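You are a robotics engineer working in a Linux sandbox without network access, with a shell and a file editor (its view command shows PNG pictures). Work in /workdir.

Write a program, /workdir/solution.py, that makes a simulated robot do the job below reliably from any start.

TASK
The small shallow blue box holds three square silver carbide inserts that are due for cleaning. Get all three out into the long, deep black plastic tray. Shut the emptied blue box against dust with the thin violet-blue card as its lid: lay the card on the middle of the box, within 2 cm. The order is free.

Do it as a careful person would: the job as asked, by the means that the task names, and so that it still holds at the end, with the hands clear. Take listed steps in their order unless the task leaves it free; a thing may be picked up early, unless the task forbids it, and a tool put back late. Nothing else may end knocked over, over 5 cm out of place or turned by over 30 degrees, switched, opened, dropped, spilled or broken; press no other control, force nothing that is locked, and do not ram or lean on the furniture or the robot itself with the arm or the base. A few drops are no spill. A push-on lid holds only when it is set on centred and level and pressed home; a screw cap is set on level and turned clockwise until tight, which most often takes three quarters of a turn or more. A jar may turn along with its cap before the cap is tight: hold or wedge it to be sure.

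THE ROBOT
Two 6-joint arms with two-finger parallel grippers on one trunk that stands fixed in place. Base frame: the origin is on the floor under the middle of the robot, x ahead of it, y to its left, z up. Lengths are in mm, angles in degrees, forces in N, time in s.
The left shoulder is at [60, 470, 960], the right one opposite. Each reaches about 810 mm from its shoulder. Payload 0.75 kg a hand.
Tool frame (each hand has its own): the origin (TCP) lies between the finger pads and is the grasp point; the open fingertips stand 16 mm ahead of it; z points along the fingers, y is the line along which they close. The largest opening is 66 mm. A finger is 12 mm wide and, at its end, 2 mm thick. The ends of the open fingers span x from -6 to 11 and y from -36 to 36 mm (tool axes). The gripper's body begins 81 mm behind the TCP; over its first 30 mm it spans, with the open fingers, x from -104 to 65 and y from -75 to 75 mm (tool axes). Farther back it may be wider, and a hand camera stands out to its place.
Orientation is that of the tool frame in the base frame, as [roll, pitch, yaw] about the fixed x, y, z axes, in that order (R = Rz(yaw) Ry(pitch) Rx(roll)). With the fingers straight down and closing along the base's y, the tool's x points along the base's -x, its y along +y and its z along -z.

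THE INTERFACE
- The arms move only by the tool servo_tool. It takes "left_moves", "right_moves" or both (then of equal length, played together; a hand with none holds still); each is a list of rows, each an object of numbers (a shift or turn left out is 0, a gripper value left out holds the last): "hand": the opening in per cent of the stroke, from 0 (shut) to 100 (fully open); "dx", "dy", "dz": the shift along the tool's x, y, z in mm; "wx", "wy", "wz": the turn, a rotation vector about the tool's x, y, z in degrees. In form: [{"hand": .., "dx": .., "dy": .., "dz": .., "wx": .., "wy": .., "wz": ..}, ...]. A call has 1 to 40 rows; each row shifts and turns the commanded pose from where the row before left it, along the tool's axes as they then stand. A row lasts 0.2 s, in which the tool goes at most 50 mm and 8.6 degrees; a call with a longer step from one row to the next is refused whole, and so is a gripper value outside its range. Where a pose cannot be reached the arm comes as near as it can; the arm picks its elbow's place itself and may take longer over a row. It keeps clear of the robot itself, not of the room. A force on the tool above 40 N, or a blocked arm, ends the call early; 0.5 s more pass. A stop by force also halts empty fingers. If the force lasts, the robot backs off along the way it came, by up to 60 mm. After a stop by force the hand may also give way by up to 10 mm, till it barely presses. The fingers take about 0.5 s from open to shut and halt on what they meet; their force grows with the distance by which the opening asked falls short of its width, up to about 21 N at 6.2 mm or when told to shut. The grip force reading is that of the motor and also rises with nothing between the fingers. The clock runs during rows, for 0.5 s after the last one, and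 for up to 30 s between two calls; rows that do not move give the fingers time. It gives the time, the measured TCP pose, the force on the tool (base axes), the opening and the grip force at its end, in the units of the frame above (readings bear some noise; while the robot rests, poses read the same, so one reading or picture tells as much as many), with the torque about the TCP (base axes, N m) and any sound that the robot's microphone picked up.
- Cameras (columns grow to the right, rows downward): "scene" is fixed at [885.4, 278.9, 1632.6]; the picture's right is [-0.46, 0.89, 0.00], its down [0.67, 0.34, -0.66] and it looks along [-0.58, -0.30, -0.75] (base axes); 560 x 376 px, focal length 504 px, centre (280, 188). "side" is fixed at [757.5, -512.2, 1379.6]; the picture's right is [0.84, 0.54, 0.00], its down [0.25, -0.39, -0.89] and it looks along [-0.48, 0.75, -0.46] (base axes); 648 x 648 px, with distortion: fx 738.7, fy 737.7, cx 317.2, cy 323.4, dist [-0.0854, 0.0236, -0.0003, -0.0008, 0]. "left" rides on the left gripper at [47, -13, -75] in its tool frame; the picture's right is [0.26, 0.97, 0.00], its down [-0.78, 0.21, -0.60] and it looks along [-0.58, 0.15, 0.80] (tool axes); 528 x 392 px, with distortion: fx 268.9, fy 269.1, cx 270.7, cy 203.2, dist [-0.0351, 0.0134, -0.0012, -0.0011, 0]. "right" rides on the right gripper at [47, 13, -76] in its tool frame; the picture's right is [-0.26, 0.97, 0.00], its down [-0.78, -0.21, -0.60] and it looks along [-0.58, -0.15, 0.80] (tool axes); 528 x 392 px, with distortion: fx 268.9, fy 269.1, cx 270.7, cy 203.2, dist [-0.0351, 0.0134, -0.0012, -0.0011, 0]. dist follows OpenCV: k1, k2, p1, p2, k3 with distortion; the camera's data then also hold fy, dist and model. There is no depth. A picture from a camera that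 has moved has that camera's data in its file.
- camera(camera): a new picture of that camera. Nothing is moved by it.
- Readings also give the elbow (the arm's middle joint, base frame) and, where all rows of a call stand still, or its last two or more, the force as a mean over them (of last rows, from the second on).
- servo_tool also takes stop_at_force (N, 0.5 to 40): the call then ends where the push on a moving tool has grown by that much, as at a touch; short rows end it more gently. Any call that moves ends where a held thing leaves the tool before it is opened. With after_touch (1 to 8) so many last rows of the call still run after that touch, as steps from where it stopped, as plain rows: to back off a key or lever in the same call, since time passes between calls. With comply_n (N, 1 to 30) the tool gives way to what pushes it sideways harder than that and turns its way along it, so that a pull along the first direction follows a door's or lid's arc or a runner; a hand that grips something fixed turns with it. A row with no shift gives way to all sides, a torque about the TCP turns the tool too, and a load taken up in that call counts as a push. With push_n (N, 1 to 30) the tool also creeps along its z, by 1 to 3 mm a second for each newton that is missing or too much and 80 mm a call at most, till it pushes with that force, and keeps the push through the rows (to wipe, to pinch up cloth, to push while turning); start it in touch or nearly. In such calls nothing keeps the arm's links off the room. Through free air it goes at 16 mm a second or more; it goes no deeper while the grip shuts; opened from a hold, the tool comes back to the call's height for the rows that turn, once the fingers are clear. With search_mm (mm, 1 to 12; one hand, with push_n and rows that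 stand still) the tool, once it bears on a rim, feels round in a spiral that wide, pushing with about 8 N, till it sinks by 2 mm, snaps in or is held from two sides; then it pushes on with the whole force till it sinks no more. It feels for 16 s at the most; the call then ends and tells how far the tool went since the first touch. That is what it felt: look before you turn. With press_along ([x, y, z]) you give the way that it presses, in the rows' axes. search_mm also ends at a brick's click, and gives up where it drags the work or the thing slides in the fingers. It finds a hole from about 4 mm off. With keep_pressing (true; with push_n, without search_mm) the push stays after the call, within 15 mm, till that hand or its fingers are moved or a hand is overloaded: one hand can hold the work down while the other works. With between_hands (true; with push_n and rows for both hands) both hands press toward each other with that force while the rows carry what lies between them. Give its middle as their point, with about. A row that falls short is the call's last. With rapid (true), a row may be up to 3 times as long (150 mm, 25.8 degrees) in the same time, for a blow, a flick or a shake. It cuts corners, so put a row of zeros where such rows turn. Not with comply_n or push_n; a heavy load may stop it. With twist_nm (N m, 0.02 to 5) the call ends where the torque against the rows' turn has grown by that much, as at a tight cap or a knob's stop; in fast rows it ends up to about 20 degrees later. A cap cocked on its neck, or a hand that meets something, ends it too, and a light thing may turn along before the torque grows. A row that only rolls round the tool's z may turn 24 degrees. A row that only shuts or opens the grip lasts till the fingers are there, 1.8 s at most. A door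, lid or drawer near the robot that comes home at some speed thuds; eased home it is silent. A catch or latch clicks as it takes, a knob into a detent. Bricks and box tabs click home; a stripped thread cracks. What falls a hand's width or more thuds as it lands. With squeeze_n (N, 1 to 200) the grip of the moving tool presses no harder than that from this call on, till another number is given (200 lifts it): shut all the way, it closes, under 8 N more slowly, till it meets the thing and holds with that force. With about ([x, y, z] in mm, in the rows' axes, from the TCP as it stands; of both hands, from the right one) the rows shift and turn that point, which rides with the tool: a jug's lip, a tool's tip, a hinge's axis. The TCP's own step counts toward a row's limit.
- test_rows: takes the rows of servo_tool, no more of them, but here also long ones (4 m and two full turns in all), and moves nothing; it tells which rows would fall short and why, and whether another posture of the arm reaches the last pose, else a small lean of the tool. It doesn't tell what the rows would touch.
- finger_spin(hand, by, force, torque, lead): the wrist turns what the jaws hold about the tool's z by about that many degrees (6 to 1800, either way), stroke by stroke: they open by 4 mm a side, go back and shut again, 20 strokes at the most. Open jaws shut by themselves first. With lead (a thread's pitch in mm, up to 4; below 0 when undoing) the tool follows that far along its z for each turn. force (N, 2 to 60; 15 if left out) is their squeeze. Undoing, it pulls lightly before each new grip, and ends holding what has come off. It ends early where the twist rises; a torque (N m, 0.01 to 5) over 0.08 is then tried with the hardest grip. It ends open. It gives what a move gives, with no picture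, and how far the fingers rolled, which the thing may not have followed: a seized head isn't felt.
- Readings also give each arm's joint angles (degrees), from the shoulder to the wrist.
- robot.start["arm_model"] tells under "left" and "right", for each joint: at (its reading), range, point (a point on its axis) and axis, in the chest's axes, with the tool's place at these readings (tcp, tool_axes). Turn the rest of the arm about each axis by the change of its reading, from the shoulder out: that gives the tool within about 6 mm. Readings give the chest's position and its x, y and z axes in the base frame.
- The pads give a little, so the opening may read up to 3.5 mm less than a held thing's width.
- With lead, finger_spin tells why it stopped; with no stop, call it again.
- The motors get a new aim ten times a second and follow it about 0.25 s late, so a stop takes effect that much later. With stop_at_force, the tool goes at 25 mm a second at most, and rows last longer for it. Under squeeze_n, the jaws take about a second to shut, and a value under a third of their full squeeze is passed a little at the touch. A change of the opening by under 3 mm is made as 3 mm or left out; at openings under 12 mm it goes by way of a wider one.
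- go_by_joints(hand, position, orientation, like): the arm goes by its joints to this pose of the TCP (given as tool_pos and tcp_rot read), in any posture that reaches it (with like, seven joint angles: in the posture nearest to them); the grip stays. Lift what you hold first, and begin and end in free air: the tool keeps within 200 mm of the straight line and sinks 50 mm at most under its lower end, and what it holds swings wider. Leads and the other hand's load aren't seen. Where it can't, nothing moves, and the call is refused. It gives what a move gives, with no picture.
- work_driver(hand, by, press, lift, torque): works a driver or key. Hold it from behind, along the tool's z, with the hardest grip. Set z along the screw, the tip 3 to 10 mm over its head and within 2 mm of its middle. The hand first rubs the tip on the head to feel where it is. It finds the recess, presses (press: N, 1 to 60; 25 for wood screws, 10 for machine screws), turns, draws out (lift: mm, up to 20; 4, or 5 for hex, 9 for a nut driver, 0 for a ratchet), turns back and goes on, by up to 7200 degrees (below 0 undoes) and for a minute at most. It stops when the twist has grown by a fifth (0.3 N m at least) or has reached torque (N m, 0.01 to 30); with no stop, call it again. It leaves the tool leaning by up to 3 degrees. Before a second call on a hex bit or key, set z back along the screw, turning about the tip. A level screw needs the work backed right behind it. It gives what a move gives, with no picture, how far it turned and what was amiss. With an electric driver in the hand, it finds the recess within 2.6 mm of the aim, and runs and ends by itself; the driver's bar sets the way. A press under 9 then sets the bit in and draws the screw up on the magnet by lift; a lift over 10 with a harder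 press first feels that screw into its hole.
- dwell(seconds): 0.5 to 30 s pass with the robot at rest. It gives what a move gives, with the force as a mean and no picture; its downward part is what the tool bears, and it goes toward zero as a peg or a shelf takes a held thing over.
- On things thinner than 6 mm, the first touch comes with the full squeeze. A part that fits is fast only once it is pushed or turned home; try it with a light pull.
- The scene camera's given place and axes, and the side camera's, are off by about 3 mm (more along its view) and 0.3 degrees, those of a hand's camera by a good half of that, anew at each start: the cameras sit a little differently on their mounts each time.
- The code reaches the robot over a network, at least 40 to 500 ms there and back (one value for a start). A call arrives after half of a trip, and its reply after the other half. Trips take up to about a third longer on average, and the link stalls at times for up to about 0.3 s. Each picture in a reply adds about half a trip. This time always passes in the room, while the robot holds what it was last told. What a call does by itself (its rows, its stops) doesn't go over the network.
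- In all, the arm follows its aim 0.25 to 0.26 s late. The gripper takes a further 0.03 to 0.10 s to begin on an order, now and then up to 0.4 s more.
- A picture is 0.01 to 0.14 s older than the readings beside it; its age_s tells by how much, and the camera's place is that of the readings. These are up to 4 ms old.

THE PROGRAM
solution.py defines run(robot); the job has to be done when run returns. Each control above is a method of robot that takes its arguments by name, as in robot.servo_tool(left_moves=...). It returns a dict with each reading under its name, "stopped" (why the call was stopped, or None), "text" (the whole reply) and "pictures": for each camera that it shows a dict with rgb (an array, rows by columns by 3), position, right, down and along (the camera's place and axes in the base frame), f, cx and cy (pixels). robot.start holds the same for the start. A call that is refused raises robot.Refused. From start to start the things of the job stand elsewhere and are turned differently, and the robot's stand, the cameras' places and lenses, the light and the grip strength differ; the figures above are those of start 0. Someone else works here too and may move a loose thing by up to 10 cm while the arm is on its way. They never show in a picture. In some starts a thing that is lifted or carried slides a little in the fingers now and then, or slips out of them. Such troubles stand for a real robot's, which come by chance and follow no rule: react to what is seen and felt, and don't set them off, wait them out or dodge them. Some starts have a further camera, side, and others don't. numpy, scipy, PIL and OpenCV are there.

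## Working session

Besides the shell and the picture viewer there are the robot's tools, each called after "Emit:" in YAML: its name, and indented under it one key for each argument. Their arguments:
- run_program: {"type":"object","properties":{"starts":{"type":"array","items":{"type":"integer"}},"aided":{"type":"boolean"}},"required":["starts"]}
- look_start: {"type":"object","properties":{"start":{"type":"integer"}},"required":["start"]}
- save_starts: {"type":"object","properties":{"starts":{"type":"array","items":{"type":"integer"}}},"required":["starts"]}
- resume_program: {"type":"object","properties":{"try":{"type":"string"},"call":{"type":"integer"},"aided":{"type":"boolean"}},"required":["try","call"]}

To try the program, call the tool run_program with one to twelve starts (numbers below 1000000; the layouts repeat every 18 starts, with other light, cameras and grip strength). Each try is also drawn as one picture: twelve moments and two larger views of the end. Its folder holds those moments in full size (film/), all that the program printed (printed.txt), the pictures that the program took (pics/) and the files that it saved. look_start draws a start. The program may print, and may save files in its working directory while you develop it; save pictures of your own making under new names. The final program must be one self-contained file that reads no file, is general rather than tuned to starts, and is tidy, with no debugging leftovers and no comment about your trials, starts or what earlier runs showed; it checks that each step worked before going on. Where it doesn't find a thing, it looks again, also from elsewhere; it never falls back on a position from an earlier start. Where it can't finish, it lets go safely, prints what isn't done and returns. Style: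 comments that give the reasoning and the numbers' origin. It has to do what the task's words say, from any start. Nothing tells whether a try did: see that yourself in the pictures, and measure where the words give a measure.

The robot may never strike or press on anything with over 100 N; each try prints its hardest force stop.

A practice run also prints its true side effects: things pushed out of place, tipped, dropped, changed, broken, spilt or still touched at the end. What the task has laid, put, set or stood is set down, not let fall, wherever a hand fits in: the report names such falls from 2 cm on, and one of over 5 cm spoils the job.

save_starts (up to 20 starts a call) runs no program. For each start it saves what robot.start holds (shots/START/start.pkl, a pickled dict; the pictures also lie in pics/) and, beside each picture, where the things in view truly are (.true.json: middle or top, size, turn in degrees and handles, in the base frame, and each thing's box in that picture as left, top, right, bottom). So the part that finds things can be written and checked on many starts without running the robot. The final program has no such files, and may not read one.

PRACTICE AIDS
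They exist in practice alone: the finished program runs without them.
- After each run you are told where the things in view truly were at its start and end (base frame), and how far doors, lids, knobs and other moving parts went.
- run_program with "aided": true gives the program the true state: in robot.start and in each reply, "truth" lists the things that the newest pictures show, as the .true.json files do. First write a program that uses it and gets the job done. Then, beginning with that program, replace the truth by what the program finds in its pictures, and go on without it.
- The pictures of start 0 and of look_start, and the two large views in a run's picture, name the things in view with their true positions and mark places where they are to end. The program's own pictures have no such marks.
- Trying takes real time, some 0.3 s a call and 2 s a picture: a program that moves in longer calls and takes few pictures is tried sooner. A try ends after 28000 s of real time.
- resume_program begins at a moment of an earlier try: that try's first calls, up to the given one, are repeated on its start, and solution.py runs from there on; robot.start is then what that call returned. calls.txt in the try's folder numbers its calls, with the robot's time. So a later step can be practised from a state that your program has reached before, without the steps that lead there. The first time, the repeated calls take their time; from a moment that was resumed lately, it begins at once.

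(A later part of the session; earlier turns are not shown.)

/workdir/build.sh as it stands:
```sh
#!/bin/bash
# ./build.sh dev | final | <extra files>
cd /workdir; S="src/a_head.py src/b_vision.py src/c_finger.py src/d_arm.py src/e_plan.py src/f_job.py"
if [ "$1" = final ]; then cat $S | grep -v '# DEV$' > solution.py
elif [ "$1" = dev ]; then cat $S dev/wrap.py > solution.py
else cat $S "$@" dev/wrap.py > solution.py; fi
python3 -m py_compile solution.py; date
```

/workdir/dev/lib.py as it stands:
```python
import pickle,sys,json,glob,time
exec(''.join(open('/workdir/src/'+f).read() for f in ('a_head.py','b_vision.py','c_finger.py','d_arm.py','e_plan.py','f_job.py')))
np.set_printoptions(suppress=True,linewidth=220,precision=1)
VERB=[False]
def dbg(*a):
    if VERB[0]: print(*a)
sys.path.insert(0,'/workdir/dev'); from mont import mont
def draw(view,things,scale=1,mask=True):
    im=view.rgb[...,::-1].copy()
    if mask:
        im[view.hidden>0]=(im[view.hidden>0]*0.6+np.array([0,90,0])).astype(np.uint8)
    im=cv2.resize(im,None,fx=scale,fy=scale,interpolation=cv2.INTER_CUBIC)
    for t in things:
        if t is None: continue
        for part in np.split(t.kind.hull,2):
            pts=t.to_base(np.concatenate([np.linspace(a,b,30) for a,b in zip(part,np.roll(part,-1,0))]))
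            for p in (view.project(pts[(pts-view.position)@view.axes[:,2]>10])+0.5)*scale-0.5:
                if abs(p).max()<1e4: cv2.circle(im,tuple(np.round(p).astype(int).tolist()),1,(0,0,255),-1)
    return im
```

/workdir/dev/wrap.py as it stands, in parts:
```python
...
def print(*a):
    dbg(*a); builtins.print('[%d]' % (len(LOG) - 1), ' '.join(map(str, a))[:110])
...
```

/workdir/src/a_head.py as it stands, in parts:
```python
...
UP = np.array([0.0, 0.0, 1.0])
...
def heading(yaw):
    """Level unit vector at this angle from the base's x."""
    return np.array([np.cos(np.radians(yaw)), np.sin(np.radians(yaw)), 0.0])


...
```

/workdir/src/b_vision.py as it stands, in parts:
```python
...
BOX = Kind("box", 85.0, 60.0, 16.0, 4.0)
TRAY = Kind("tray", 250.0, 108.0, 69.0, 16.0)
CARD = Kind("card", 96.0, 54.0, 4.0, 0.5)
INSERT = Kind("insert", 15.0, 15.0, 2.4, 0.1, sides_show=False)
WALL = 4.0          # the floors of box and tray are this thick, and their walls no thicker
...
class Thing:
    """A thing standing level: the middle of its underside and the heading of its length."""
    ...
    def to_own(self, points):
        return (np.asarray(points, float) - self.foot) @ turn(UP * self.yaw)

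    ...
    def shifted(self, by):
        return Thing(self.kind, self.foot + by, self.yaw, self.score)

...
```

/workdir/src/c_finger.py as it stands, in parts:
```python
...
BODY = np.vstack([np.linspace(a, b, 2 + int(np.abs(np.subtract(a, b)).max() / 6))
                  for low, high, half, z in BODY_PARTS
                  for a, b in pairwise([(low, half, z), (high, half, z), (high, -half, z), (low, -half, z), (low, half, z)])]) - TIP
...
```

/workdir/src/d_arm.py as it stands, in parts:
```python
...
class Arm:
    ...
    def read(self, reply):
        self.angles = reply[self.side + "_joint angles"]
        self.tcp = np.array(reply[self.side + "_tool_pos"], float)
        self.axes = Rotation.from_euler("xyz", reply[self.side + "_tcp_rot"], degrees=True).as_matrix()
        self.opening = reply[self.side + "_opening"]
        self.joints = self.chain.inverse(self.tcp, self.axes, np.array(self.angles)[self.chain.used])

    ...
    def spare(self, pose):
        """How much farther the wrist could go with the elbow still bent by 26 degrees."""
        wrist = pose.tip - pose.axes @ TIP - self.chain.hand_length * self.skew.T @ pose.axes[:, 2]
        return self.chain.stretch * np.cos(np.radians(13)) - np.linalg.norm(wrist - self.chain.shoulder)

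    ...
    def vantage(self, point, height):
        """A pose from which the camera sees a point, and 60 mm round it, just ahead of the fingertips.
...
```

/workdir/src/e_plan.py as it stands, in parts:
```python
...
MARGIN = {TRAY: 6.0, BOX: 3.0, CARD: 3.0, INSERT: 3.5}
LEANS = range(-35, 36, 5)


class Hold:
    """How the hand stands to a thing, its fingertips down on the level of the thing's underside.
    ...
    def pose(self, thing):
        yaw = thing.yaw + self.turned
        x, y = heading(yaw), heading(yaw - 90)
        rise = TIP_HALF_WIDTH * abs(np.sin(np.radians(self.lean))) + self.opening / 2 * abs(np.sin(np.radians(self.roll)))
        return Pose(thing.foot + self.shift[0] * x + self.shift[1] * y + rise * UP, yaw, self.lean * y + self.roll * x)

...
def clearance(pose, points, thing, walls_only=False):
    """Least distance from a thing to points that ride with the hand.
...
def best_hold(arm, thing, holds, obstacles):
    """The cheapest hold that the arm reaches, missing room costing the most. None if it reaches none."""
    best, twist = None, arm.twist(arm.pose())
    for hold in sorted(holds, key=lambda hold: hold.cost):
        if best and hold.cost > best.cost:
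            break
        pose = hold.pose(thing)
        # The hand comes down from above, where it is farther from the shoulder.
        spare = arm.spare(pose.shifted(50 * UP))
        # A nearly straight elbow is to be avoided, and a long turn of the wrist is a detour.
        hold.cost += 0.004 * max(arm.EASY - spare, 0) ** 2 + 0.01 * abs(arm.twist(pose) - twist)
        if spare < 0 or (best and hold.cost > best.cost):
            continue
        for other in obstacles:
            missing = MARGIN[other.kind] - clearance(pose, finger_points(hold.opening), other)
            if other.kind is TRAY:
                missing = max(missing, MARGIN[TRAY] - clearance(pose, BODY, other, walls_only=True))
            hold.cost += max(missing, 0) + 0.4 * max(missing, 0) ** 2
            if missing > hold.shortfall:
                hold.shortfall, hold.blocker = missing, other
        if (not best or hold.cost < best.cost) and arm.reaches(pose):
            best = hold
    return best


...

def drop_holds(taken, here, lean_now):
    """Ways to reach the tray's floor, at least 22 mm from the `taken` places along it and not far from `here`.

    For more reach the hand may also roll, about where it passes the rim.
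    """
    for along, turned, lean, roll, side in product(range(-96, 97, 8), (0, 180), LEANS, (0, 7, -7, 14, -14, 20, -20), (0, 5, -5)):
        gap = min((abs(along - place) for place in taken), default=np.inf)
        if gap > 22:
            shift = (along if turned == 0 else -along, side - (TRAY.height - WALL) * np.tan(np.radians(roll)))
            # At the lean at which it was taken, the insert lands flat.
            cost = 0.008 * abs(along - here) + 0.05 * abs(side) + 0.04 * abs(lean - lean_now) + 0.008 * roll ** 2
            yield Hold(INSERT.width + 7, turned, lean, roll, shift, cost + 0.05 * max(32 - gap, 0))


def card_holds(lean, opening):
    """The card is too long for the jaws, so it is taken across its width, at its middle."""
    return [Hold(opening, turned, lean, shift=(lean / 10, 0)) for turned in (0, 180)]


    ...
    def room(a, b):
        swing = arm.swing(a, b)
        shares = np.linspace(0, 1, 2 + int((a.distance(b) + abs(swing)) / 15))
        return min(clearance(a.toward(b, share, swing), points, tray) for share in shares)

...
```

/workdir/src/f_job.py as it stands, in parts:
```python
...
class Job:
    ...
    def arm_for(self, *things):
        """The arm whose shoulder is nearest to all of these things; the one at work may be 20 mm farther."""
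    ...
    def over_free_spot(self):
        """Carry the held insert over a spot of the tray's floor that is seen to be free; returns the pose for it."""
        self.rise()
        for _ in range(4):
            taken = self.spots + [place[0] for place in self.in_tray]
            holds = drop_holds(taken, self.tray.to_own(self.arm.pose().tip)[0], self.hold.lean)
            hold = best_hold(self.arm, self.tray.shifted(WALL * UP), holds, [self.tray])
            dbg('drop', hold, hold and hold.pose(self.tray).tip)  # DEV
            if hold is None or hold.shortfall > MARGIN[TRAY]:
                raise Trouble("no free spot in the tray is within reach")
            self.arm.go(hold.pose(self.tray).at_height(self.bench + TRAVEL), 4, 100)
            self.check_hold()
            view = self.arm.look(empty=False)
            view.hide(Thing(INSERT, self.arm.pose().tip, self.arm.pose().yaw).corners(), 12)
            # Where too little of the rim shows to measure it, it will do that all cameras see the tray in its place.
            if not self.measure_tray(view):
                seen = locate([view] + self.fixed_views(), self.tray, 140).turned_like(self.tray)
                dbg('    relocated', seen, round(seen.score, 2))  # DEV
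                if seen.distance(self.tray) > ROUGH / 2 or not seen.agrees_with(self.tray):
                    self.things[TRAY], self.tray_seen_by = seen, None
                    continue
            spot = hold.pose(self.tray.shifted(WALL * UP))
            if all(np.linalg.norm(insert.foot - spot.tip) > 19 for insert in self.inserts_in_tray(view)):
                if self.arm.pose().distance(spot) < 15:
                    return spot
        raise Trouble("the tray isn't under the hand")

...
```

```bash
cd /workdir && cat > dev/tp2.py <<'E'
exec(open('/workdir/dev/lib.py').read())
for s in (16,0,3):
    d=pickle.load(open(f'shots/{s}/start.pkl','rb')); T={}
    for f in glob.glob(f'shots/{s}/pics/*.true.json'):
        for t in json.load(open(f))['things']: T.setdefault(t['name'],t)
    class R: start=d
    J=Job(R); mk=lambda k,n,y=0:Thing(k,T[n]['centre'][:2]+[880],T[n]['yaw']+y)
    J.things={BOX:mk(BOX,'insert tray'),TRAY:mk(TRAY,'green wet grinder trough',90),CARD:mk(CARD,'diamond hone card')}
    J.arm=J.arm_for(J.box,J.tray); J.arm.pose=lambda:J.arm.vantage(J.box.foot,100); print(s,J.tray,J.arm.side,J.arm.chain.stretch)
    sg=np.sign(J.tray.to_own(J.arm.chain.shoulder)[0])
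    for along in sg*np.array([24,48,72,84,96]):
        row=[]
        for turns in ((0,180),(90,270),(45,135,225,315),(22.5,157.5,202.5,337.5),(67.5,112.5,247.5,292.5)):
            hs=[]
            for turned,lean,roll,across in product(turns,LEANS,(0,7,-7,14,-14,20,-20),range(-30,31,5)):
                x,y=heading(turned),heading(turned-90); p=np.array([along,across,0])
                h=Hold(22,turned,lean,roll,(p@x,p@y),0.008*roll**2); h.across=across; hs.append(h)
            h=best_hold(J.arm,J.tray.shifted(4*UP),hs,[J.tray])
            row.append('%g/%g/%g a%g c%.1f s%.1f sp%.0f'%(h.turned,h.lean,h.roll,h.across,h.cost,h.shortfall,J.arm.spare(h.pose(J.tray))) if h else 'None')
        print(along,' | '.join(row),flush=True)
E
timeout 550 python3 dev/tp2.py
```

```text
16 tray at (560.0, -20.0, 880.0), turned 90.0 right 605.8433832749587
-24.0 0/35/-7 a0 c30.7 s6.7 sp20 | 90/-20/-20 a-5 c28.3 s6.0 sp18 | 135/-35/0 a-30 c35.2 s7.3 sp22 | 157.5/-30/14 a-30 c30.3 s6.2 sp16 | 112.5/-35/0 a-30 c34.6 s7.1 sp17
-48.0 0/20/-14 a-10 c11.7 s2.7 sp15 | 90/-20/-14 a-5 c10.2 s2.1 sp19 | 135/-30/7 a-25 c36.5 s7.6 sp26 | 157.5/-30/7 a-25 c32.5 s6.9 sp21 | 112.5/-25/-7 a-10 c27.5 s6.2 sp20
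-72.0 0/10/-20 a-20 c9.7 s1.8 sp17 | 90/-35/0 a-20 c15.4 s4.0 sp32 | 135/-25/14 a-30 c38.8 s7.8 sp21 | 157.5/-20/20 a-30 c27.4 s5.9 sp24 | 67.5/-25/-14 a-30 c31.0 s6.5 sp15
-84.0 0/5/-20 a-15 c36.5 s7.5 sp16 | 90/-30/7 a-15 c26.9 s5.8 sp13 | 135/-20/20 a-25 c54.1 s9.5 sp17 | 157.5/-15/20 a-30 c32.2 s6.5 sp16 | 67.5/-35/-7 a-30 c38.2 s7.6 sp17
-96.0 0/0/-20 a-10 c100.7 s14.1 sp16 | 90/-35/14 a-20 c42.9 s8.0 sp14 | 45/-35/-20 a-30 c99.3 s13.9 sp27 | 157.5/-10/20 a-20 c64.5 s10.6 sp15 | 112.5/-25/20 a-20 c80.2 s12.1 sp14
0 tray at (560.0, 30.0, 880.0), turned 90.0 left 605.8313755350332
24.0 0/-20/-20 a-15 c22.7 s4.7 sp16 | 270/25/-14 a-20 c16.8 s3.3 sp17 | 225/30/-7 a-20 c31.5 s6.9 sp20 | 22.5/-30/-7 a-20 c24.8 s5.5 sp17 | 67.5/-25/14 a-10 c31.5 s6.6 sp18
48.0 180/25/7 a-5 c9.9 s2.2 sp14 | 270/15/-14 a-5 c8.7 s0.1 sp15 | 225/25/0 a-25 c16.1 s4.1 sp16 | 202.5/25/0 a-10 c21.1 s5.2 sp14 | 112.5/-15/20 a-15 c20.8 s4.7 sp19
72.0 0/-15/-14 a-15 c8.5 s0.8 sp16 | 270/25/0 a-20 c7.9 s0.0 sp15 | 45/-20/-14 a-20 c36.1 s7.3 sp17 | 202.5/15/20 a-30 c12.6 s2.9 sp19 | 292.5/20/-14 a-25 c25.9 s5.6 sp19
84.0 0/-5/-20 a-20 c10.7 s1.3 sp15 | 90/-30/-7 a-15 c25.6 s5.8 sp20 | 45/-20/-20 a-30 c38.1 s7.5 sp19 | 22.5/-15/-20 a-30 c31.1 s6.5 sp21 | 292.5/30/-7 a-30 c30.1 s6.3 sp18
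96.0 0/0/-20 a-15 c43.0 s8.1 sp15 | 90/-35/-14 a-25 c39.0 s7.5 sp17 | 135/-35/14 a-30 c60.2 s10.1 sp13 | 22.5/-10/-20 a-20 c63.3 s10.6 sp21 | 292.5/35/0 a-30 c41.1 s7.7 sp12
3 tray at (518.0, -24.0, 880.0), turned 269.0 right 605.8023580907561
24.0 0/-20/7 a5 c6.5 s0.0 sp17 | 270/-10/-14 a-5 c5.9 s0.0 sp17 | 225/0/-20 a15 c19.8 s4.6 sp16 | 337.5/-25/7 a20 c8.1 s2.0 sp31 | 247.5/-10/-20 a25 c17.9 s4.0 sp17
48.0 0/-5/20 a20 c7.6 s0.0 sp20 | 270/-10/-14 a-5 c3.5 s0.0 sp33 | 225/0/-20 a15 c7.2 s1.7 sp32 | 202.5/10/-14 a10 c4.8 s0.6 sp23 | 247.5/-10/-14 a10 c4.7 s0.2 sp23
72.0 0/-15/7 a10 c3.9 s0.0 sp30 | 270/-20/0 a5 c2.7 s0.0 sp34 | 225/-15/-14 a20 c14.1 s3.8 sp25 | 337.5/-10/14 a20 c7.1 s1.2 sp23 | 292.5/-15/7 a15 c6.3 s0.4 sp15
84.0 0/-5/14 a15 c4.5 s0.0 sp30 | 270/-20/7 a5 c5.1 s0.7 sp25 | 315/-10/14 a20 c19.0 s4.4 sp15 | 337.5/-5/20 a25 c8.7 s1.0 sp21 | 292.5/-15/14 a15 c14.3 s3.2 sp14
96.0 0/5/20 a25 c7.0 s0.0 sp24 | 270/-20/14 a5 c13.4 s2.9 sp15 | 225/-30/-7 a25 c37.5 s7.6 sp15 | 337.5/0/20 a20 c12.3 s2.2 sp16 | 247.5/-35/7 a25 c34.7 s7.0 sp14
```

```bash
cd /workdir && python3 - <<'E'
p='src/e_plan.py'; s=open(p).read()
s=s.replace('''                missing = max(missing, MARGIN[TRAY] - clearance(pose, BODY, other, walls_only=True))
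''','''                # The body passes over the rim, where a sideways error costs only about half as much room.
                missing = max(missing, MARGIN[TRAY] / 2 - clearance(pose, BODY, other, walls_only=True))
''')
open(p,'w').write(s)
E
python3 dev/tplan.py
```

```text
0 l 270/15/0 c1.1 s0.0 sp34 > 180/20/14 c6.2 s0.6 sp24 | 270/15/0 c1.5 s0.6 sp41 > 0/-10/-20 c13.5 s2.1 sp21 | 270/20/0 c1.8 s0.0 sp31 > 180/25/20 c14.6 s3.0 sp24 | l 0/15/0 c0.9 s0.0 sp71 > 0/15/0 c1.4 s0.0 sp32 2.9s
1 l 270/5/0 c0.1 s0.0 sp48 > 180/5/0 c1.0 s0.0 sp44 | 270/0/0 c0.5 s0.0 sp51 > 180/5/7 c1.5 s0.0 sp36 | 270/0/0 c0.8 s0.6 sp62 > 180/15/7 c1.9 s0.0 sp41 | l 0/0/0 c0.3 s0.0 sp155 > 0/0/0 c0.0 s0.0 sp50 0.8s
2 r 90/0/0 c0.0 s0.0 sp170 > 0/0/0 c0.2 s0.0 sp95 | 90/0/0 c0.5 s0.0 sp152 > 0/0/0 c0.2 s0.0 sp73 | 90/0/0 c0.8 s0.6 sp136 > 0/0/0 c0.3 s0.0 sp51 | r 180/0/0 c0.1 s0.0 sp70 > 180/0/0 c0.0 s0.0 sp147 0.8s
3 r 90/5/0 c0.1 s0.0 sp50 > 0/-15/7 c4.9 s0.0 sp32 | 90/10/0 c1.1 s0.3 sp47 > 0/-25/7 c6.8 s0.0 sp30 | 90/10/-3 c1.4 s0.0 sp38 > 0/-10/14 c7.8 s0.0 sp22 | l 0/20/0 c1.4 s0.0 sp123 > 0/20/0 c1.2 s0.0 sp42 3.3s
4 l 270/5/0 c0.1 s0.0 sp48 > 0/5/0 c1.0 s0.0 sp46 | 270/0/0 c0.5 s0.0 sp51 > 0/0/0 c1.0 s0.0 sp54 | 270/0/0 c0.8 s0.6 sp62 > 0/0/0 c1.2 s0.0 sp72 | l 0/10/0 c0.4 s0.0 sp225 > 180/10/0 c26.1 s6.0 sp16 0.6s
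5 l 270/15/0 c1.1 s0.0 sp34 > 0/15/7 c2.3 s0.0 sp43 | 270/15/0 c1.5 s0.6 sp41 > 0/20/7 c2.9 s0.0 sp37 | 270/20/0 c1.8 s0.0 sp31 > 0/20/14 c5.1 s0.3 sp29 | l 0/-15/0 c107.1 s15.1 sp49 > 180/-15/0 c3.7 s0.0 sp27 1.4s
6 r 90/5/0 c0.1 s0.0 sp50 > 0/15/-7 c2.5 s0.0 sp33 | 90/10/0 c1.1 s0.3 sp47 > 0/20/-7 c3.5 s0.0 sp34 | 90/10/-3 c1.4 s0.0 sp38 > 0/-5/-20 c6.7 s0.0 sp26 | l 0/20/0 c1.4 s0.0 sp69 > 0/20/0 c1.3 s0.0 sp42 2.0s
7 r 90/0/0 c0.0 s0.0 sp103 > 0/0/0 c0.4 s0.0 sp42 | 90/0/0 c0.5 s0.0 sp86 > 0/0/0 c0.8 s0.0 sp62 | 90/0/0 c0.8 s0.6 sp70 > 0/5/-7 c1.0 s0.0 sp47 | l 0/20/0 c1.4 s0.0 sp179 > 0/20/0 c2.1 s0.0 sp29 0.8s
8 r 90/0/0 c0.0 s0.0 sp64 > 180/0/0 c0.8 s0.0 sp43 | 90/0/0 c0.5 s0.0 sp46 > 180/5/-7 c1.3 s0.0 sp44 | 90/5/0 c0.9 s0.6 sp45 > 180/10/-7 c1.8 s0.0 sp35 | l 0/-10/0 c0.4 s0.0 sp146 > 180/-10/0 c31.4 s7.3 sp34 0.9s
9 l 270/10/0 c0.7 s0.0 sp35 > 180/15/7 c2.3 s0.0 sp39 | 270/15/0 c0.7 s0.0 sp67 > 180/20/7 c2.7 s0.0 sp36 | 270/5/0 c0.9 s0.6 sp47 > 180/-5/14 c5.1 s0.0 sp25 | l 0/5/0 c0.3 s0.0 sp108 > 0/5/0 c0.5 s0.0 sp36 1.4s
10 r 90/5/0 c0.1 s0.0 sp50 > 0/15/-7 c2.5 s0.0 sp33 | 90/10/0 c1.1 s0.3 sp47 > 0/20/-7 c3.5 s0.0 sp30 | 90/10/-3 c1.4 s0.0 sp38 > 0/-5/-20 c6.6 s0.0 sp26 | l 0/20/0 c1.3 s0.0 sp141 > 0/20/0 c1.2 s0.0 sp42 1.8s
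11 r 90/5/0 c0.1 s0.0 sp50 > 0/15/-7 c2.5 s0.0 sp33 | 90/10/0 c1.1 s0.3 sp47 > 0/20/-7 c3.5 s0.0 sp34 | 90/10/-3 c1.4 s0.0 sp38 > 0/-5/-20 c6.7 s0.0 sp26 | l 0/20/0 c1.3 s0.0 sp188 > 0/20/0 c1.2 s0.0 sp42 2.0s
12 r 90/0/0 c0.0 s0.0 sp73 > 0/5/-7 c1.2 s0.0 sp44 | 90/0/0 c0.5 s0.0 sp57 > 0/10/-7 c1.8 s0.0 sp37 | 90/0/0 c0.9 s0.6 sp41 > 0/15/-7 c2.7 s0.0 sp33 | l 0/30/0 c2.9 s0.0 sp44 > 0/30/0 c3.2 s0.0 sp32 1.1s
13 l 270/10/0 c0.7 s0.0 sp35 > 180/10/7 c2.1 s0.0 sp37 | 270/15/0 c0.7 s0.0 sp67 > 180/15/7 c2.4 s0.0 sp34 | 270/5/0 c0.9 s0.6 sp47 > 180/15/7 c4.8 s0.0 sp20 | l 0/10/0 c0.4 s0.0 sp149 > 0/10/0 c0.3 s0.0 sp50 1.3s
14 l 270/5/0 c0.1 s0.0 sp48 > 180/5/0 c1.1 s0.0 sp44 | 270/0/0 c0.5 s0.0 sp51 > 180/0/0 c1.1 s0.0 sp52 | 270/0/0 c0.8 s0.6 sp62 > 180/5/7 c1.4 s0.0 sp38 | l 0/0/0 c0.2 s0.0 sp238 > 0/0/0 c0.0 s0.0 sp49 0.8s
15 l 270/10/0 c0.7 s0.0 sp35 > 180/15/7 c2.3 s0.0 sp39 | 270/15/0 c0.7 s0.0 sp67 > 180/20/7 c2.7 s0.0 sp35 | 270/5/0 c0.9 s0.6 sp47 > 180/-5/14 c5.1 s0.0 sp25 | l 0/5/0 c0.3 s0.0 sp63 > 0/5/0 c0.5 s0.0 sp36 1.5s
16 r 90/15/0 c0.7 s0.0 sp44 > 0/20/-14 c7.0 s0.6 sp18 | 90/20/-3 c2.8 s0.3 sp34 > 0/30/-20 c15.3 s3.1 sp28 | 90/20/0 c1.2 s0.0 sp41 > 0/35/-14 c18.8 s4.0 sp22 | l 0/25/0 c2.1 s0.0 sp46 > 0/25/0 c3.4 s0.0 sp24 3.3s
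17 r 90/5/0 c0.1 s0.0 sp50 > 180/10/-7 c1.9 s0.0 sp35 | 90/10/0 c1.1 s0.3 sp47 > 180/20/-7 c2.5 s0.0 sp39 | 90/10/-3 c1.4 s0.0 sp38 > 180/15/-14 c5.3 s0.6 sp25 | l 0/15/0 c0.9 s0.0 sp71 > 0/15/0 c93.9 s14.0 sp27 1.5s
```

```bash
cd /workdir && python3 - <<'E'
p='src/e_plan.py'; s=open(p).read()
a=s.index('def drop_holds'); b=s.index('def card_holds')
s=s[:a]+'''def drop_holds(taken, here, lean_now):
    """Ways to reach the tray's floor, not far from `here` and clear of the `taken` places along it.

    For more reach the hand may also roll, about where it passes the rim.
    """
    for along, turned, lean, roll, side in product(range(-95, 96, 5), (0, 180), LEANS, (0, 7, -7, 14, -14, 20, -20), (0, 5, -5)):
        gap = min((abs(along - place) for place in taken), default=np.inf)
        if gap > APART:
            shift = (along if turned == 0 else -along, side - (TRAY.height - WALL) * np.tan(np.radians(roll)))
            # At the lean at which it was taken, the insert lands flat.
            cost = 0.008 * abs(along - here) + 0.05 * abs(side) + 0.04 * abs(lean - lean_now) + 0.008 * roll ** 2
            yield Hold(INSERT.width + 7, turned, lean, roll, shift, cost + 0.02 * max(32 - gap, 0) ** 2)


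'''+s[b:]
s=s.replace('''LEANS = range(-35, 36, 5)
''','''LEANS = range(-35, 36, 5)
# The least distance between the middles of two inserts in the tray: half a width and half a diagonal.
APART = 18.0
''')
open(p,'w').write(s)
p='src/f_job.py'; s=open(p).read()
s=s.replace("np.linalg.norm(insert.foot - spot.tip) > 19 for","np.linalg.norm(insert.foot - spot.tip) > APART - 1 for")
open(p,'w').write(s)
E
python3 dev/tplan.py | cut -c1-200; ./build.sh dev
```

```text
0 l 270/15/0 c1.1 s0.0 sp34 > 180/20/14 c6.0 s0.4 sp23 | 270/15/0 c1.5 s0.6 sp41 > 0/-10/-20 c12.6 s0.0 sp18 | 270/20/0 c1.8 s0.0 sp31 > 180/30/14 c15.2 s3.1 sp21 | l 0/15/0 c0.9 s0.0 sp71 > 0/15/0 c1
1 l 270/5/0 c0.1 s0.0 sp48 > 180/5/0 c1.0 s0.0 sp43 | 270/0/0 c0.5 s0.0 sp51 > 180/10/7 c1.5 s0.0 sp43 | 270/0/0 c0.8 s0.6 sp62 > 180/15/7 c2.9 s0.0 sp32 | l 0/0/0 c0.3 s0.0 sp155 > 0/0/0 c0.0 s0.0 sp
2 r 90/0/0 c0.0 s0.0 sp170 > 0/0/0 c0.2 s0.0 sp95 | 90/0/0 c0.5 s0.0 sp152 > 0/0/0 c0.2 s0.0 sp72 | 90/0/0 c0.8 s0.6 sp136 > 0/0/0 c0.3 s0.0 sp47 | r 180/0/0 c0.1 s0.0 sp70 > 180/0/0 c0.0 s0.0 sp147 1
3 r 90/5/0 c0.1 s0.0 sp50 > 0/-20/7 c5.0 s0.0 sp39 | 90/10/0 c1.1 s0.3 sp47 > 0/-20/14 c6.9 s0.1 sp32 | 90/10/-3 c1.4 s0.0 sp38 > 0/0/20 c8.0 s0.0 sp33 | l 0/20/0 c1.4 s0.0 sp123 > 0/20/0 c1.2 s0.0 sp
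4 l 270/5/0 c0.1 s0.0 sp48 > 0/5/0 c1.0 s0.0 sp43 | 270/0/0 c0.5 s0.0 sp51 > 0/0/0 c1.0 s0.0 sp52 | 270/0/0 c0.8 s0.6 sp62 > 0/0/0 c1.2 s0.0 sp73 | l 0/10/0 c0.4 s0.0 sp225 > 180/10/0 c26.1 s6.0 sp16 
5 l 270/15/0 c1.1 s0.0 sp34 > 0/15/7 c2.3 s0.0 sp44 | 270/15/0 c1.5 s0.6 sp41 > 0/20/7 c2.9 s0.0 sp39 | 270/20/0 c1.8 s0.0 sp31 > 0/20/14 c5.4 s0.3 sp26 | l 0/-15/0 c107.1 s15.1 sp49 > 180/-15/0 c3.7 
6 r 90/5/0 c0.1 s0.0 sp50 > 0/15/-7 c2.5 s0.0 sp34 | 90/10/0 c1.1 s0.3 sp47 > 0/20/-7 c3.4 s0.0 sp31 | 90/10/-3 c1.4 s0.0 sp38 > 0/-5/-20 c7.1 s0.0 sp27 | l 0/20/0 c1.4 s0.0 sp69 > 0/20/0 c1.3 s0.0 sp
7 r 90/0/0 c0.0 s0.0 sp103 > 0/0/0 c0.4 s0.0 sp43 | 90/0/0 c0.5 s0.0 sp86 > 0/0/0 c0.9 s0.0 sp65 | 90/0/0 c0.8 s0.6 sp70 > 0/5/-7 c1.0 s0.0 sp43 | l 0/20/0 c1.4 s0.0 sp179 > 0/20/0 c2.1 s0.0 sp29 0.9s
8 r 90/0/0 c0.0 s0.0 sp64 > 180/0/0 c0.8 s0.0 sp45 | 90/0/0 c0.5 s0.0 sp46 > 180/5/0 c1.3 s0.0 sp39 | 90/5/0 c0.9 s0.6 sp45 > 180/10/-7 c1.5 s0.0 sp42 | l 0/-10/0 c0.4 s0.0 sp146 > 180/-10/0 c31.4 s7.
9 l 270/10/0 c0.7 s0.0 sp35 > 180/15/7 c2.3 s0.0 sp39 | 270/15/0 c0.7 s0.0 sp67 > 180/20/7 c2.7 s0.0 sp37 | 270/5/0 c0.9 s0.6 sp47 > 180/-5/14 c5.8 s0.0 sp22 | l 0/5/0 c0.3 s0.0 sp108 > 0/5/0 c0.5 s0.
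10 r 90/5/0 c0.1 s0.0 sp50 > 0/15/-7 c2.4 s0.0 sp34 | 90/10/0 c1.1 s0.3 sp47 > 0/20/-7 c3.4 s0.0 sp31 | 90/10/-3 c1.4 s0.0 sp38 > 0/-5/-20 c7.0 s0.0 sp27 | l 0/20/0 c1.3 s0.0 sp141 > 0/20/0 c1.2 s0.0 
11 r 90/5/0 c0.1 s0.0 sp50 > 0/15/-7 c2.5 s0.0 sp34 | 90/10/0 c1.1 s0.3 sp47 > 0/20/-7 c3.4 s0.0 sp31 | 90/10/-3 c1.4 s0.0 sp38 > 0/-5/-20 c7.1 s0.0 sp27 | l 0/20/0 c1.3 s0.0 sp188 > 0/20/0 c1.2 s0.0 
12 r 90/0/0 c0.0 s0.0 sp73 > 0/0/-7 c1.2 s0.0 sp41 | 90/0/0 c0.5 s0.0 sp57 > 0/10/-7 c1.7 s0.0 sp43 | 90/0/0 c0.9 s0.6 sp41 > 0/15/-7 c2.4 s0.0 sp37 | l 0/30/0 c2.9 s0.0 sp44 > 0/30/0 c3.2 s0.0 sp32 1
13 l 270/10/0 c0.7 s0.0 sp35 > 180/10/7 c2.1 s0.0 sp36 | 270/15/0 c0.7 s0.0 sp67 > 180/15/7 c2.5 s0.0 sp34 | 270/5/0 c0.9 s0.6 sp47 > 180/15/7 c5.1 s0.0 sp17 | l 0/10/0 c0.4 s0.0 sp149 > 0/10/0 c0.3 s
14 l 270/5/0 c0.1 s0.0 sp48 > 180/5/0 c1.1 s0.0 sp45 | 270/0/0 c0.5 s0.0 sp51 > 180/0/0 c1.2 s0.0 sp55 | 270/0/0 c0.8 s0.6 sp62 > 180/5/7 c1.3 s0.0 sp40 | l 0/0/0 c0.2 s0.0 sp238 > 0/0/0 c0.0 s0.0 sp4
15 l 270/10/0 c0.7 s0.0 sp35 > 180/15/7 c2.3 s0.0 sp39 | 270/15/0 c0.7 s0.0 sp67 > 180/20/7 c2.7 s0.0 sp37 | 270/5/0 c0.9 s0.6 sp47 > 180/-5/14 c5.9 s0.0 sp22 | l 0/5/0 c0.3 s0.0 sp63 > 0/5/0 c0.5 s0.
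16 r 90/15/0 c0.7 s0.0 sp44 > 0/20/-14 c6.8 s0.4 sp18 | 90/20/-3 c2.8 s0.3 sp34 > 0/30/-14 c16.1 s3.1 sp16 | 90/20/0 c1.2 s0.0 sp41 > 0/10/-20 c16.6 s2.8 sp15 | l 0/25/0 c2.1 s0.0 sp46 > 0/25/0 c3.4 s
17 r 90/5/0 c0.1 s0.0 sp50 > 180/10/-7 c2.0 s0.0 sp33 | 90/10/0 c1.1 s0.3 sp47 > 180/20/-7 c2.6 s0.0 sp39 | 90/10/-3 c1.4 s0.0 sp38 > 180/15/-7 c6.2 s0.0 sp15 | l 0/15/0 c0.9 s0.0 sp71 > 0/15/0 c93.9 
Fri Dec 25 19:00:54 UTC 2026
```

Emit:
run_program:
  starts: [0,16,11,14,12,17,4,8]

```text
start 0: the program ran to its end; ended at 261 s after 178 calls; force stops 0; side effects: none; picture: runs/011_start0/film.png
truly, at the start (base frame, mm): carbide insert middle [440.0, 6.0, 885.0], turned -90.0 degrees; green wet grinder trough middle [560.0, 30.0, 914.0], turned 0.0 degrees; carbide insert middle [445.0, 45.0, 885.0], turned -90.0 degrees; carbide insert middle [440.0, 30.0, 885.0], turned -90.0 degrees; diamond hone card middle [528.0, 228.0, 882.0], turned -90.0 degrees; insert tray middle [440.0, 30.0, 888.0], turned -90.0 degrees; beech blank middle [474.0, -230.0, 900.0], turned -85.0 degrees; wax tin lid middle [604.0, -250.0, 916.0], turned -90.0 degrees; wax tin middle [604.0, -250.0, 899.0], turned -90.0 degrees
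truly, at the end (base frame, mm): green wet grinder trough middle [558.0, 30.0, 914.0], turned 0.0 degrees; carbide insert middle [574.0, 86.0, 885.0], turned -89.0 degrees; carbide insert middle [485.0, 25.0, 881.0], turned 72.0 degrees; diamond hone card middle [440.0, 24.0, 898.0], turned -89.0 degrees; insert tray middle [440.0, 23.0, 888.0], turned -89.0 degrees; beech blank middle [474.0, -230.0, 900.0], turned -85.0 degrees; wax tin lid middle [604.0, -250.0, 916.0], turned -90.0 degrees
[23] Trying again: the insert isn't in the fingers
[83] Trying again: a move didn't finish: stopped in row 3 (left hand): the held thing left the tool; the commanded 
[112] Trying again: a move didn't finish: stopped in row 8 (left hand): the held thing left the tool; the commanded 
[178] Not done: only 2 of the 3 inserts were seen in the tray

start 16: the program ran to its end; ended at 412 s after 277 calls; force stops 0; side effects: none; picture: runs/011_start16/film.png
truly, at the start (base frame, mm): carbide insert middle [440.0, -44.0, 885.0], turned -90.0 degrees; green wet grinder trough middle [560.0, -20.0, 914.0], turned 0.0 degrees; carbide insert middle [445.0, -5.0, 885.0], turned -90.0 degrees; carbide insert middle [440.0, -20.0, 885.0], turned -90.0 degrees; diamond hone card middle [553.0, 179.0, 882.0], turned -90.0 degrees; insert tray middle [440.0, -20.0, 888.0], turned -90.0 degrees; beech blank middle [474.0, -280.0, 900.0], turned -85.0 degrees; wax tin lid middle [604.0, -300.0, 916.0], turned -90.0 degrees
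truly, at the end (base frame, mm): green wet grinder trough middle [562.0, -14.0, 914.0], turned -1.0 degrees; carbide insert middle [580.0, -26.0, 885.0], turned -94.0 degrees; diamond hone card middle [443.0, -15.0, 898.0], turned -91.0 degrees; insert tray middle [445.0, -13.0, 888.0], turned -91.0 degrees; beech blank middle [474.0, -280.0, 900.0], turned -85.0 degrees; wax tin lid middle [604.0, -300.0, 916.0], turned -90.0 degrees; wax tin middle [604.0, -300.0, 899.0], turned -90.0 degrees
[121] Trying again: the insert isn't in the fingers
[149] Trying again: a move didn't finish: stopped in row 3 (right hand): the held thing left the tool; the commanded
[277] The inserts lie in the tray and the card lies on the box.

start 11: the program ran to its end; ended at 550 s after 361 calls; force stops 0; side effects: none; picture: runs/011_start11/film.png
truly, at the start (base frame, mm): carbide insert middle [390.0, -44.0, 885.0], turned -90.0 degrees; green wet grinder trough middle [510.0, -20.0, 914.0], turned 0.0 degrees; carbide insert middle [395.0, -5.0, 885.0], turned -90.0 degrees; carbide insert middle [390.0, -20.0, 885.0], turned -90.0 degrees; diamond hone card middle [355.0, 151.0, 882.0], turned -90.0 degrees; insert tray middle [390.0, -20.0, 888.0], turned -90.0 degrees; beech blank middle [424.0, -280.0, 900.0], turned -85.0 degrees; wax tin lid middle [554.0, -300.0, 916.0], turned -90.0 degrees; wax tin middle [554.0, -300.0, 899.0], turned -90.0 degrees; polishing block middle [634.0, 90.0, 896.0], turned -5.0 degrees; sanding block middle [634.0, -200.0, 895.0], turned -5.0 degrees
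truly, at the end (base frame, mm): carbide insert middle [514.0, -93.0, 885.0], turned -94.0 degrees; green wet grinder trough middle [504.0, -20.0, 914.0], turned -1.0 degrees; carbide insert middle [524.0, -59.0, 885.0], turned -5.0 degrees; carbide insert middle [506.0, -31.0, 885.0], turned -4.0 degrees; diamond hone card middle [379.0, -24.0, 898.0], turned -90.0 degrees; insert tray middle [378.0, -23.0, 888.0], turned -89.0 degrees; beech blank middle [424.0, -280.0, 900.0], turned -85.0 degrees; wax tin lid middle [554.0, -300.0, 916.0], turned -90.0 degrees; wax tin middle [554.0, -300.0, 899.0], turned -90.0 degrees; worn carbide insert middle [629.0, 420.0, 954.0], turned -108.0 degrees; wooden mallet middle [544.0, -460.0, 910.0], turned 2.0 degrees; helical cutterhead middle [629.0, 430.0, 923.0], turned -90.0 degrees
[54] Trying again: a move didn't finish: stopped in row 6 (right hand): the held thing left the tool; the commanded
[180] Trying again: a move didn't finish: stopped in row 6 (left hand): the held thing left the tool; the commanded 
[200] Trying again: a move didn't finish: stopped in row 4 (left hand): the held thing left the tool; the commanded 
[267] Trying again: the card isn't in the fingers
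[361] The inserts lie in the tray and the card lies on the box.

start 14: the program ran to its end; ended at 197 s after 150 calls; force stops 0; side effects: none; picture: runs/011_start14/film.png
truly, at the start (base frame, mm): carbide insert middle [340.0, 6.0, 885.0], turned -90.0 degrees; green wet grinder trough middle [461.0, 58.0, 914.0], turned -2.0 degrees; carbide insert middle [345.0, 45.0, 885.0], turned -90.0 degrees; carbide insert middle [340.0, 30.0, 885.0], turned -90.0 degrees; diamond hone card middle [303.0, 252.0, 882.0], turned -90.0 degrees; insert tray middle [340.0, 30.0, 888.0], turned -90.0 degrees; beech blank middle [374.0, -230.0, 900.0], turned -85.0 degrees; wooden mallet middle [494.0, -410.0, 910.0], turned 2.0 degrees; worn carbide insert middle [579.0, 470.0, 954.0], turned -108.0 degrees; polishing block middle [584.0, 140.0, 896.0], turned -5.0 degrees; wax tin lid middle [504.0, -250.0, 916.0], turned -90.0 degrees; helical cutterhead middle [579.0, 480.0, 923.0], turned -90.0 degrees; wax tin middle [504.0, -250.0, 899.0], turned -90.0 degrees; star wrench middle [690.0, 260.0, 889.0], turned -90.0 degrees; cutterhead cradle middle [579.0, 470.0, 903.0], turned -90.0 degrees
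truly, at the end (base frame, mm): green wet grinder trough middle [465.0, 57.0, 914.0], turned -3.0 degrees; diamond hone card middle [339.0, 34.0, 898.0], turned -90.0 degrees; insert tray middle [341.0, 31.0, 888.0], turned -90.0 degrees; beech blank middle [374.0, -230.0, 900.0], turned -85.0 degrees; wax tin lid middle [504.0, -250.0, 916.0], turned -90.0 degrees; wax tin middle [504.0, -250.0, 899.0], turned -90.0 degrees; wooden mallet middle [494.0, -410.0, 910.0], turned 2.0 degrees; helical cutterhead middle [579.0, 480.0, 923.0], turned -90.0 degrees; cutterhead cradle middle [579.0, 470.0, 903.0], turned -90.0 degrees; beeswax puck middle [614.0, -270.0, 891.0], turned -90.0 degrees
[111] Trying again: the card is no longer under the hand
[150] The inserts lie in the tray and the card lies on the box.

start 12: the program ran to its end; ended at 220 s after 148 calls; force stops 0; side effects: none; picture: runs/011_start12/film.png
truly, at the start (base frame, mm): carbide insert middle [390.0, -94.0, 885.0], turned -90.0 degrees; green wet grinder trough middle [510.0, -70.0, 914.0], turned 0.0 degrees; carbide insert middle [395.0, -55.0, 885.0], turned -90.0 degrees; carbide insert middle [390.0, -70.0, 885.0], turned -90.0 degrees; diamond hone card middle [537.0, 118.0, 882.0], turned -90.0 degrees; insert tray middle [390.0, -70.0, 888.0], turned -90.0 degrees; beech blank middle [424.0, -330.0, 900.0], turned -85.0 degrees; wax tin lid middle [554.0, -350.0, 916.0], turned -90.0 degrees; wax tin middle [554.0, -350.0, 899.0], turned -90.0 degrees; polishing block middle [634.0, 40.0, 896.0], turned -5.0 degrees
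truly, at the end (base frame, mm): carbide insert middle [504.0, -178.0, 885.0], turned -90.0 degrees; green wet grinder trough middle [506.0, -120.0, 914.0], turned 0.0 degrees; carbide insert middle [513.0, -106.0, 885.0], turned 180.0 degrees; carbide insert middle [514.0, -139.0, 885.0], turned -91.0 degrees; diamond hone card middle [387.0, -75.0, 898.0], turned -90.0 degrees; insert tray middle [387.0, -75.0, 888.0], turned -90.0 degrees; beech blank middle [424.0, -330.0, 900.0], turned -85.0 degrees; wax tin lid middle [554.0, -350.0, 916.0], turned -90.0 degrees; wax tin middle [554.0, -350.0, 899.0], turned -90.0 degrees; helical cutterhead middle [629.0, 380.0, 923.0], turned -90.0 degrees; wooden mallet middle [544.0, -510.0, 910.0], turned 2.0 degrees; cutterhead cradle middle [629.0, 370.0, 903.0], turned -90.0 degrees
[148] The inserts lie in the tray and the card lies on the box.

start 17: the program ran to its end; ended at 304 s after 212 calls; force stops 0; side effects: none; picture: runs/011_start17/film.png
truly, at the start (base frame, mm): carbide insert middle [390.0, -44.0, 885.0], turned -90.0 degrees; green wet grinder trough middle [490.0, -13.0, 914.0], turned -178.0 degrees; carbide insert middle [395.0, -5.0, 885.0], turned -90.0 degrees; carbide insert middle [390.0, -20.0, 885.0], turned -90.0 degrees; diamond hone card middle [515.0, 198.0, 882.0], turned -90.0 degrees; insert tray middle [390.0, -20.0, 888.0], turned -90.0 degrees; beech blank middle [424.0, -280.0, 900.0], turned -85.0 degrees; wax tin lid middle [554.0, -300.0, 916.0], turned -90.0 degrees; wax tin middle [554.0, -300.0, 899.0], turned -90.0 degrees; polishing block middle [634.0, 90.0, 896.0], turned -5.0 degrees; sanding block middle [634.0, -200.0, 895.0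], turned -5.0 degrees
truly, at the end (base frame, mm): carbide insert middle [512.0, -54.0, 885.0], turned -89.0 degrees; green wet grinder trough middle [493.0, -69.0, 914.0], turned -179.0 degrees; carbide insert middle [493.0, -16.0, 885.0], turned -175.0 degrees; carbide insert middle [508.0, -116.0, 885.0], turned 92.0 degrees; diamond hone card middle [376.0, -22.0, 898.0], turned -91.0 degrees; insert tray middle [374.0, -21.0, 888.0], turned -90.0 degrees; beech blank middle [424.0, -280.0, 900.0], turned -85.0 degrees; wax tin lid middle [554.0, -300.0, 916.0], turned -90.0 degrees; wax tin middle [554.0, -300.0, 899.0], turned -90.0 degrees; helical cutterhead middle [629.0, 430.0, 923.0], turned -90.0 degrees; wooden mallet middle [544.0, -460.0, 910.0], turned 2.0 degrees; cutterhead cradle middle [629.0, 420.0, 903.0], turned -90.0 degrees
[212] The inserts lie in the tray and the card lies on the box.

start 4: the program ran to its end; ended at 218 s after 153 calls; force stops 0; side effects: none; picture: runs/011_start4/film.png
truly, at the start (base frame, mm): carbide insert middle [340.0, 6.0, 885.0], turned -90.0 degrees; green wet grinder trough middle [451.0, 133.0, 914.0], turned 177.0 degrees; carbide insert middle [345.0, 45.0, 885.0], turned -90.0 degrees; carbide insert middle [340.0, 30.0, 885.0], turned -90.0 degrees; diamond hone card middle [316.0, 207.0, 882.0], turned -90.0 degrees; insert tray middle [340.0, 30.0, 888.0], turned -90.0 degrees; beech blank middle [374.0, -230.0, 900.0], turned -85.0 degrees; wooden mallet middle [494.0, -410.0, 910.0], turned 2.0 degrees; wax tin lid middle [504.0, -250.0, 916.0], turned -90.0 degrees; polishing block middle [584.0, 140.0, 896.0], turned -5.0 degrees; wax tin middle [504.0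, -250.0, 899.0], turned -90.0 degrees; star wrench middle [690.0, 260.0, 889.0], turned -90.0 degrees
truly, at the end (base frame, mm): carbide insert middle [447.0, 101.0, 885.0], turned -92.0 degrees; green wet grinder trough middle [447.0, 134.0, 914.0], turned 177.0 degrees; carbide insert middle [447.0, 138.0, 885.0], turned -92.0 degrees; carbide insert middle [442.0, 69.0, 885.0], turned -92.0 degrees; diamond hone card middle [329.0, 32.0, 898.0], turned -89.0 degrees; insert tray middle [330.0, 31.0, 888.0], turned -90.0 degrees; beech blank middle [374.0, -230.0, 900.0], turned -85.0 degrees; wax tin lid middle [504.0, -250.0, 916.0], turned -90.0 degrees; wax tin middle [504.0, -250.0, 899.0], turned -90.0 degrees; wooden mallet middle [494.0, -410.0, 910.0], turned 2.0 degrees; helical cutterhead middle [579.0, 480.0, 923.0], turned -90.0 degrees; cutterhead cradle middle [579.0, 470.0, 903.0], turned -90.0 degrees; beeswax puck middle [614.0, -270.0, 891.0], turned -90.0 degrees
[153] The inserts lie in the tray and the card lies on the box.

start 8: the program ran to its end; ended at 285 s after 185 calls; force stops 0; side effects: none; picture: runs/011_start8/film.png
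truly, at the start (base frame, mm): carbide insert middle [340.0, -44.0, 885.0], turned -90.0 degrees; green wet grinder trough middle [448.0, -39.0, 914.0], turned -177.0 degrees; carbide insert middle [345.0, -5.0, 885.0], turned -90.0 degrees; carbide insert middle [340.0, -20.0, 885.0], turned -90.0 degrees; diamond hone card middle [328.0, 175.0, 882.0], turned -90.0 degrees; insert tray middle [340.0, -20.0, 888.0], turned -90.0 degrees; beech blank middle [374.0, -280.0, 900.0], turned -85.0 degrees; wax tin lid middle [504.0, -300.0, 916.0], turned -90.0 degrees; wax tin middle [504.0, -300.0, 899.0], turned -90.0 degrees; polishing block middle [584.0, 90.0, 896.0], turned -5.0 degrees; sanding block middle [584.0, -200.0, 895.0], turned -5.0 degrees; walnut panel middle [609.0, -40.0, 889.0], turned -90.0 degrees
truly, at the end (base frame, mm): carbide insert middle [445.0, -113.0, 885.0], turned 94.0 degrees; green wet grinder trough middle [444.0, -41.0, 914.0], turned -177.0 degrees; carbide insert middle [453.0, -75.0, 885.0], turned 94.0 degrees; carbide insert middle [450.0, -35.0, 885.0], turned -177.0 degrees; diamond hone card middle [329.0, -29.0, 898.0], turned -89.0 degrees; insert tray middle [331.0, -27.0, 888.0], turned -90.0 degrees; beech blank middle [374.0, -280.0, 900.0], turned -85.0 degrees; wax tin lid middle [504.0, -300.0, 916.0], turned -90.0 degrees; wax tin middle [504.0, -300.0, 899.0], turned -90.0 degrees; wooden mallet middle [494.0, -460.0, 910.0], turned 2.0 degrees; helical cutterhead middle [579.0, 430.0, 923.0], turned -90.0 degrees; cutterhead cradle middle [579.0, 420.0, 903.0], turned -90.0 degrees; beeswax puck middle [614.0, -320.0, 891.0], turned -90.0 degrees; sanding block middle [584.0, -200.0, 895.0], turned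 -5.0 degrees
[185] The inserts lie in the tray and the card lies on the box.
```

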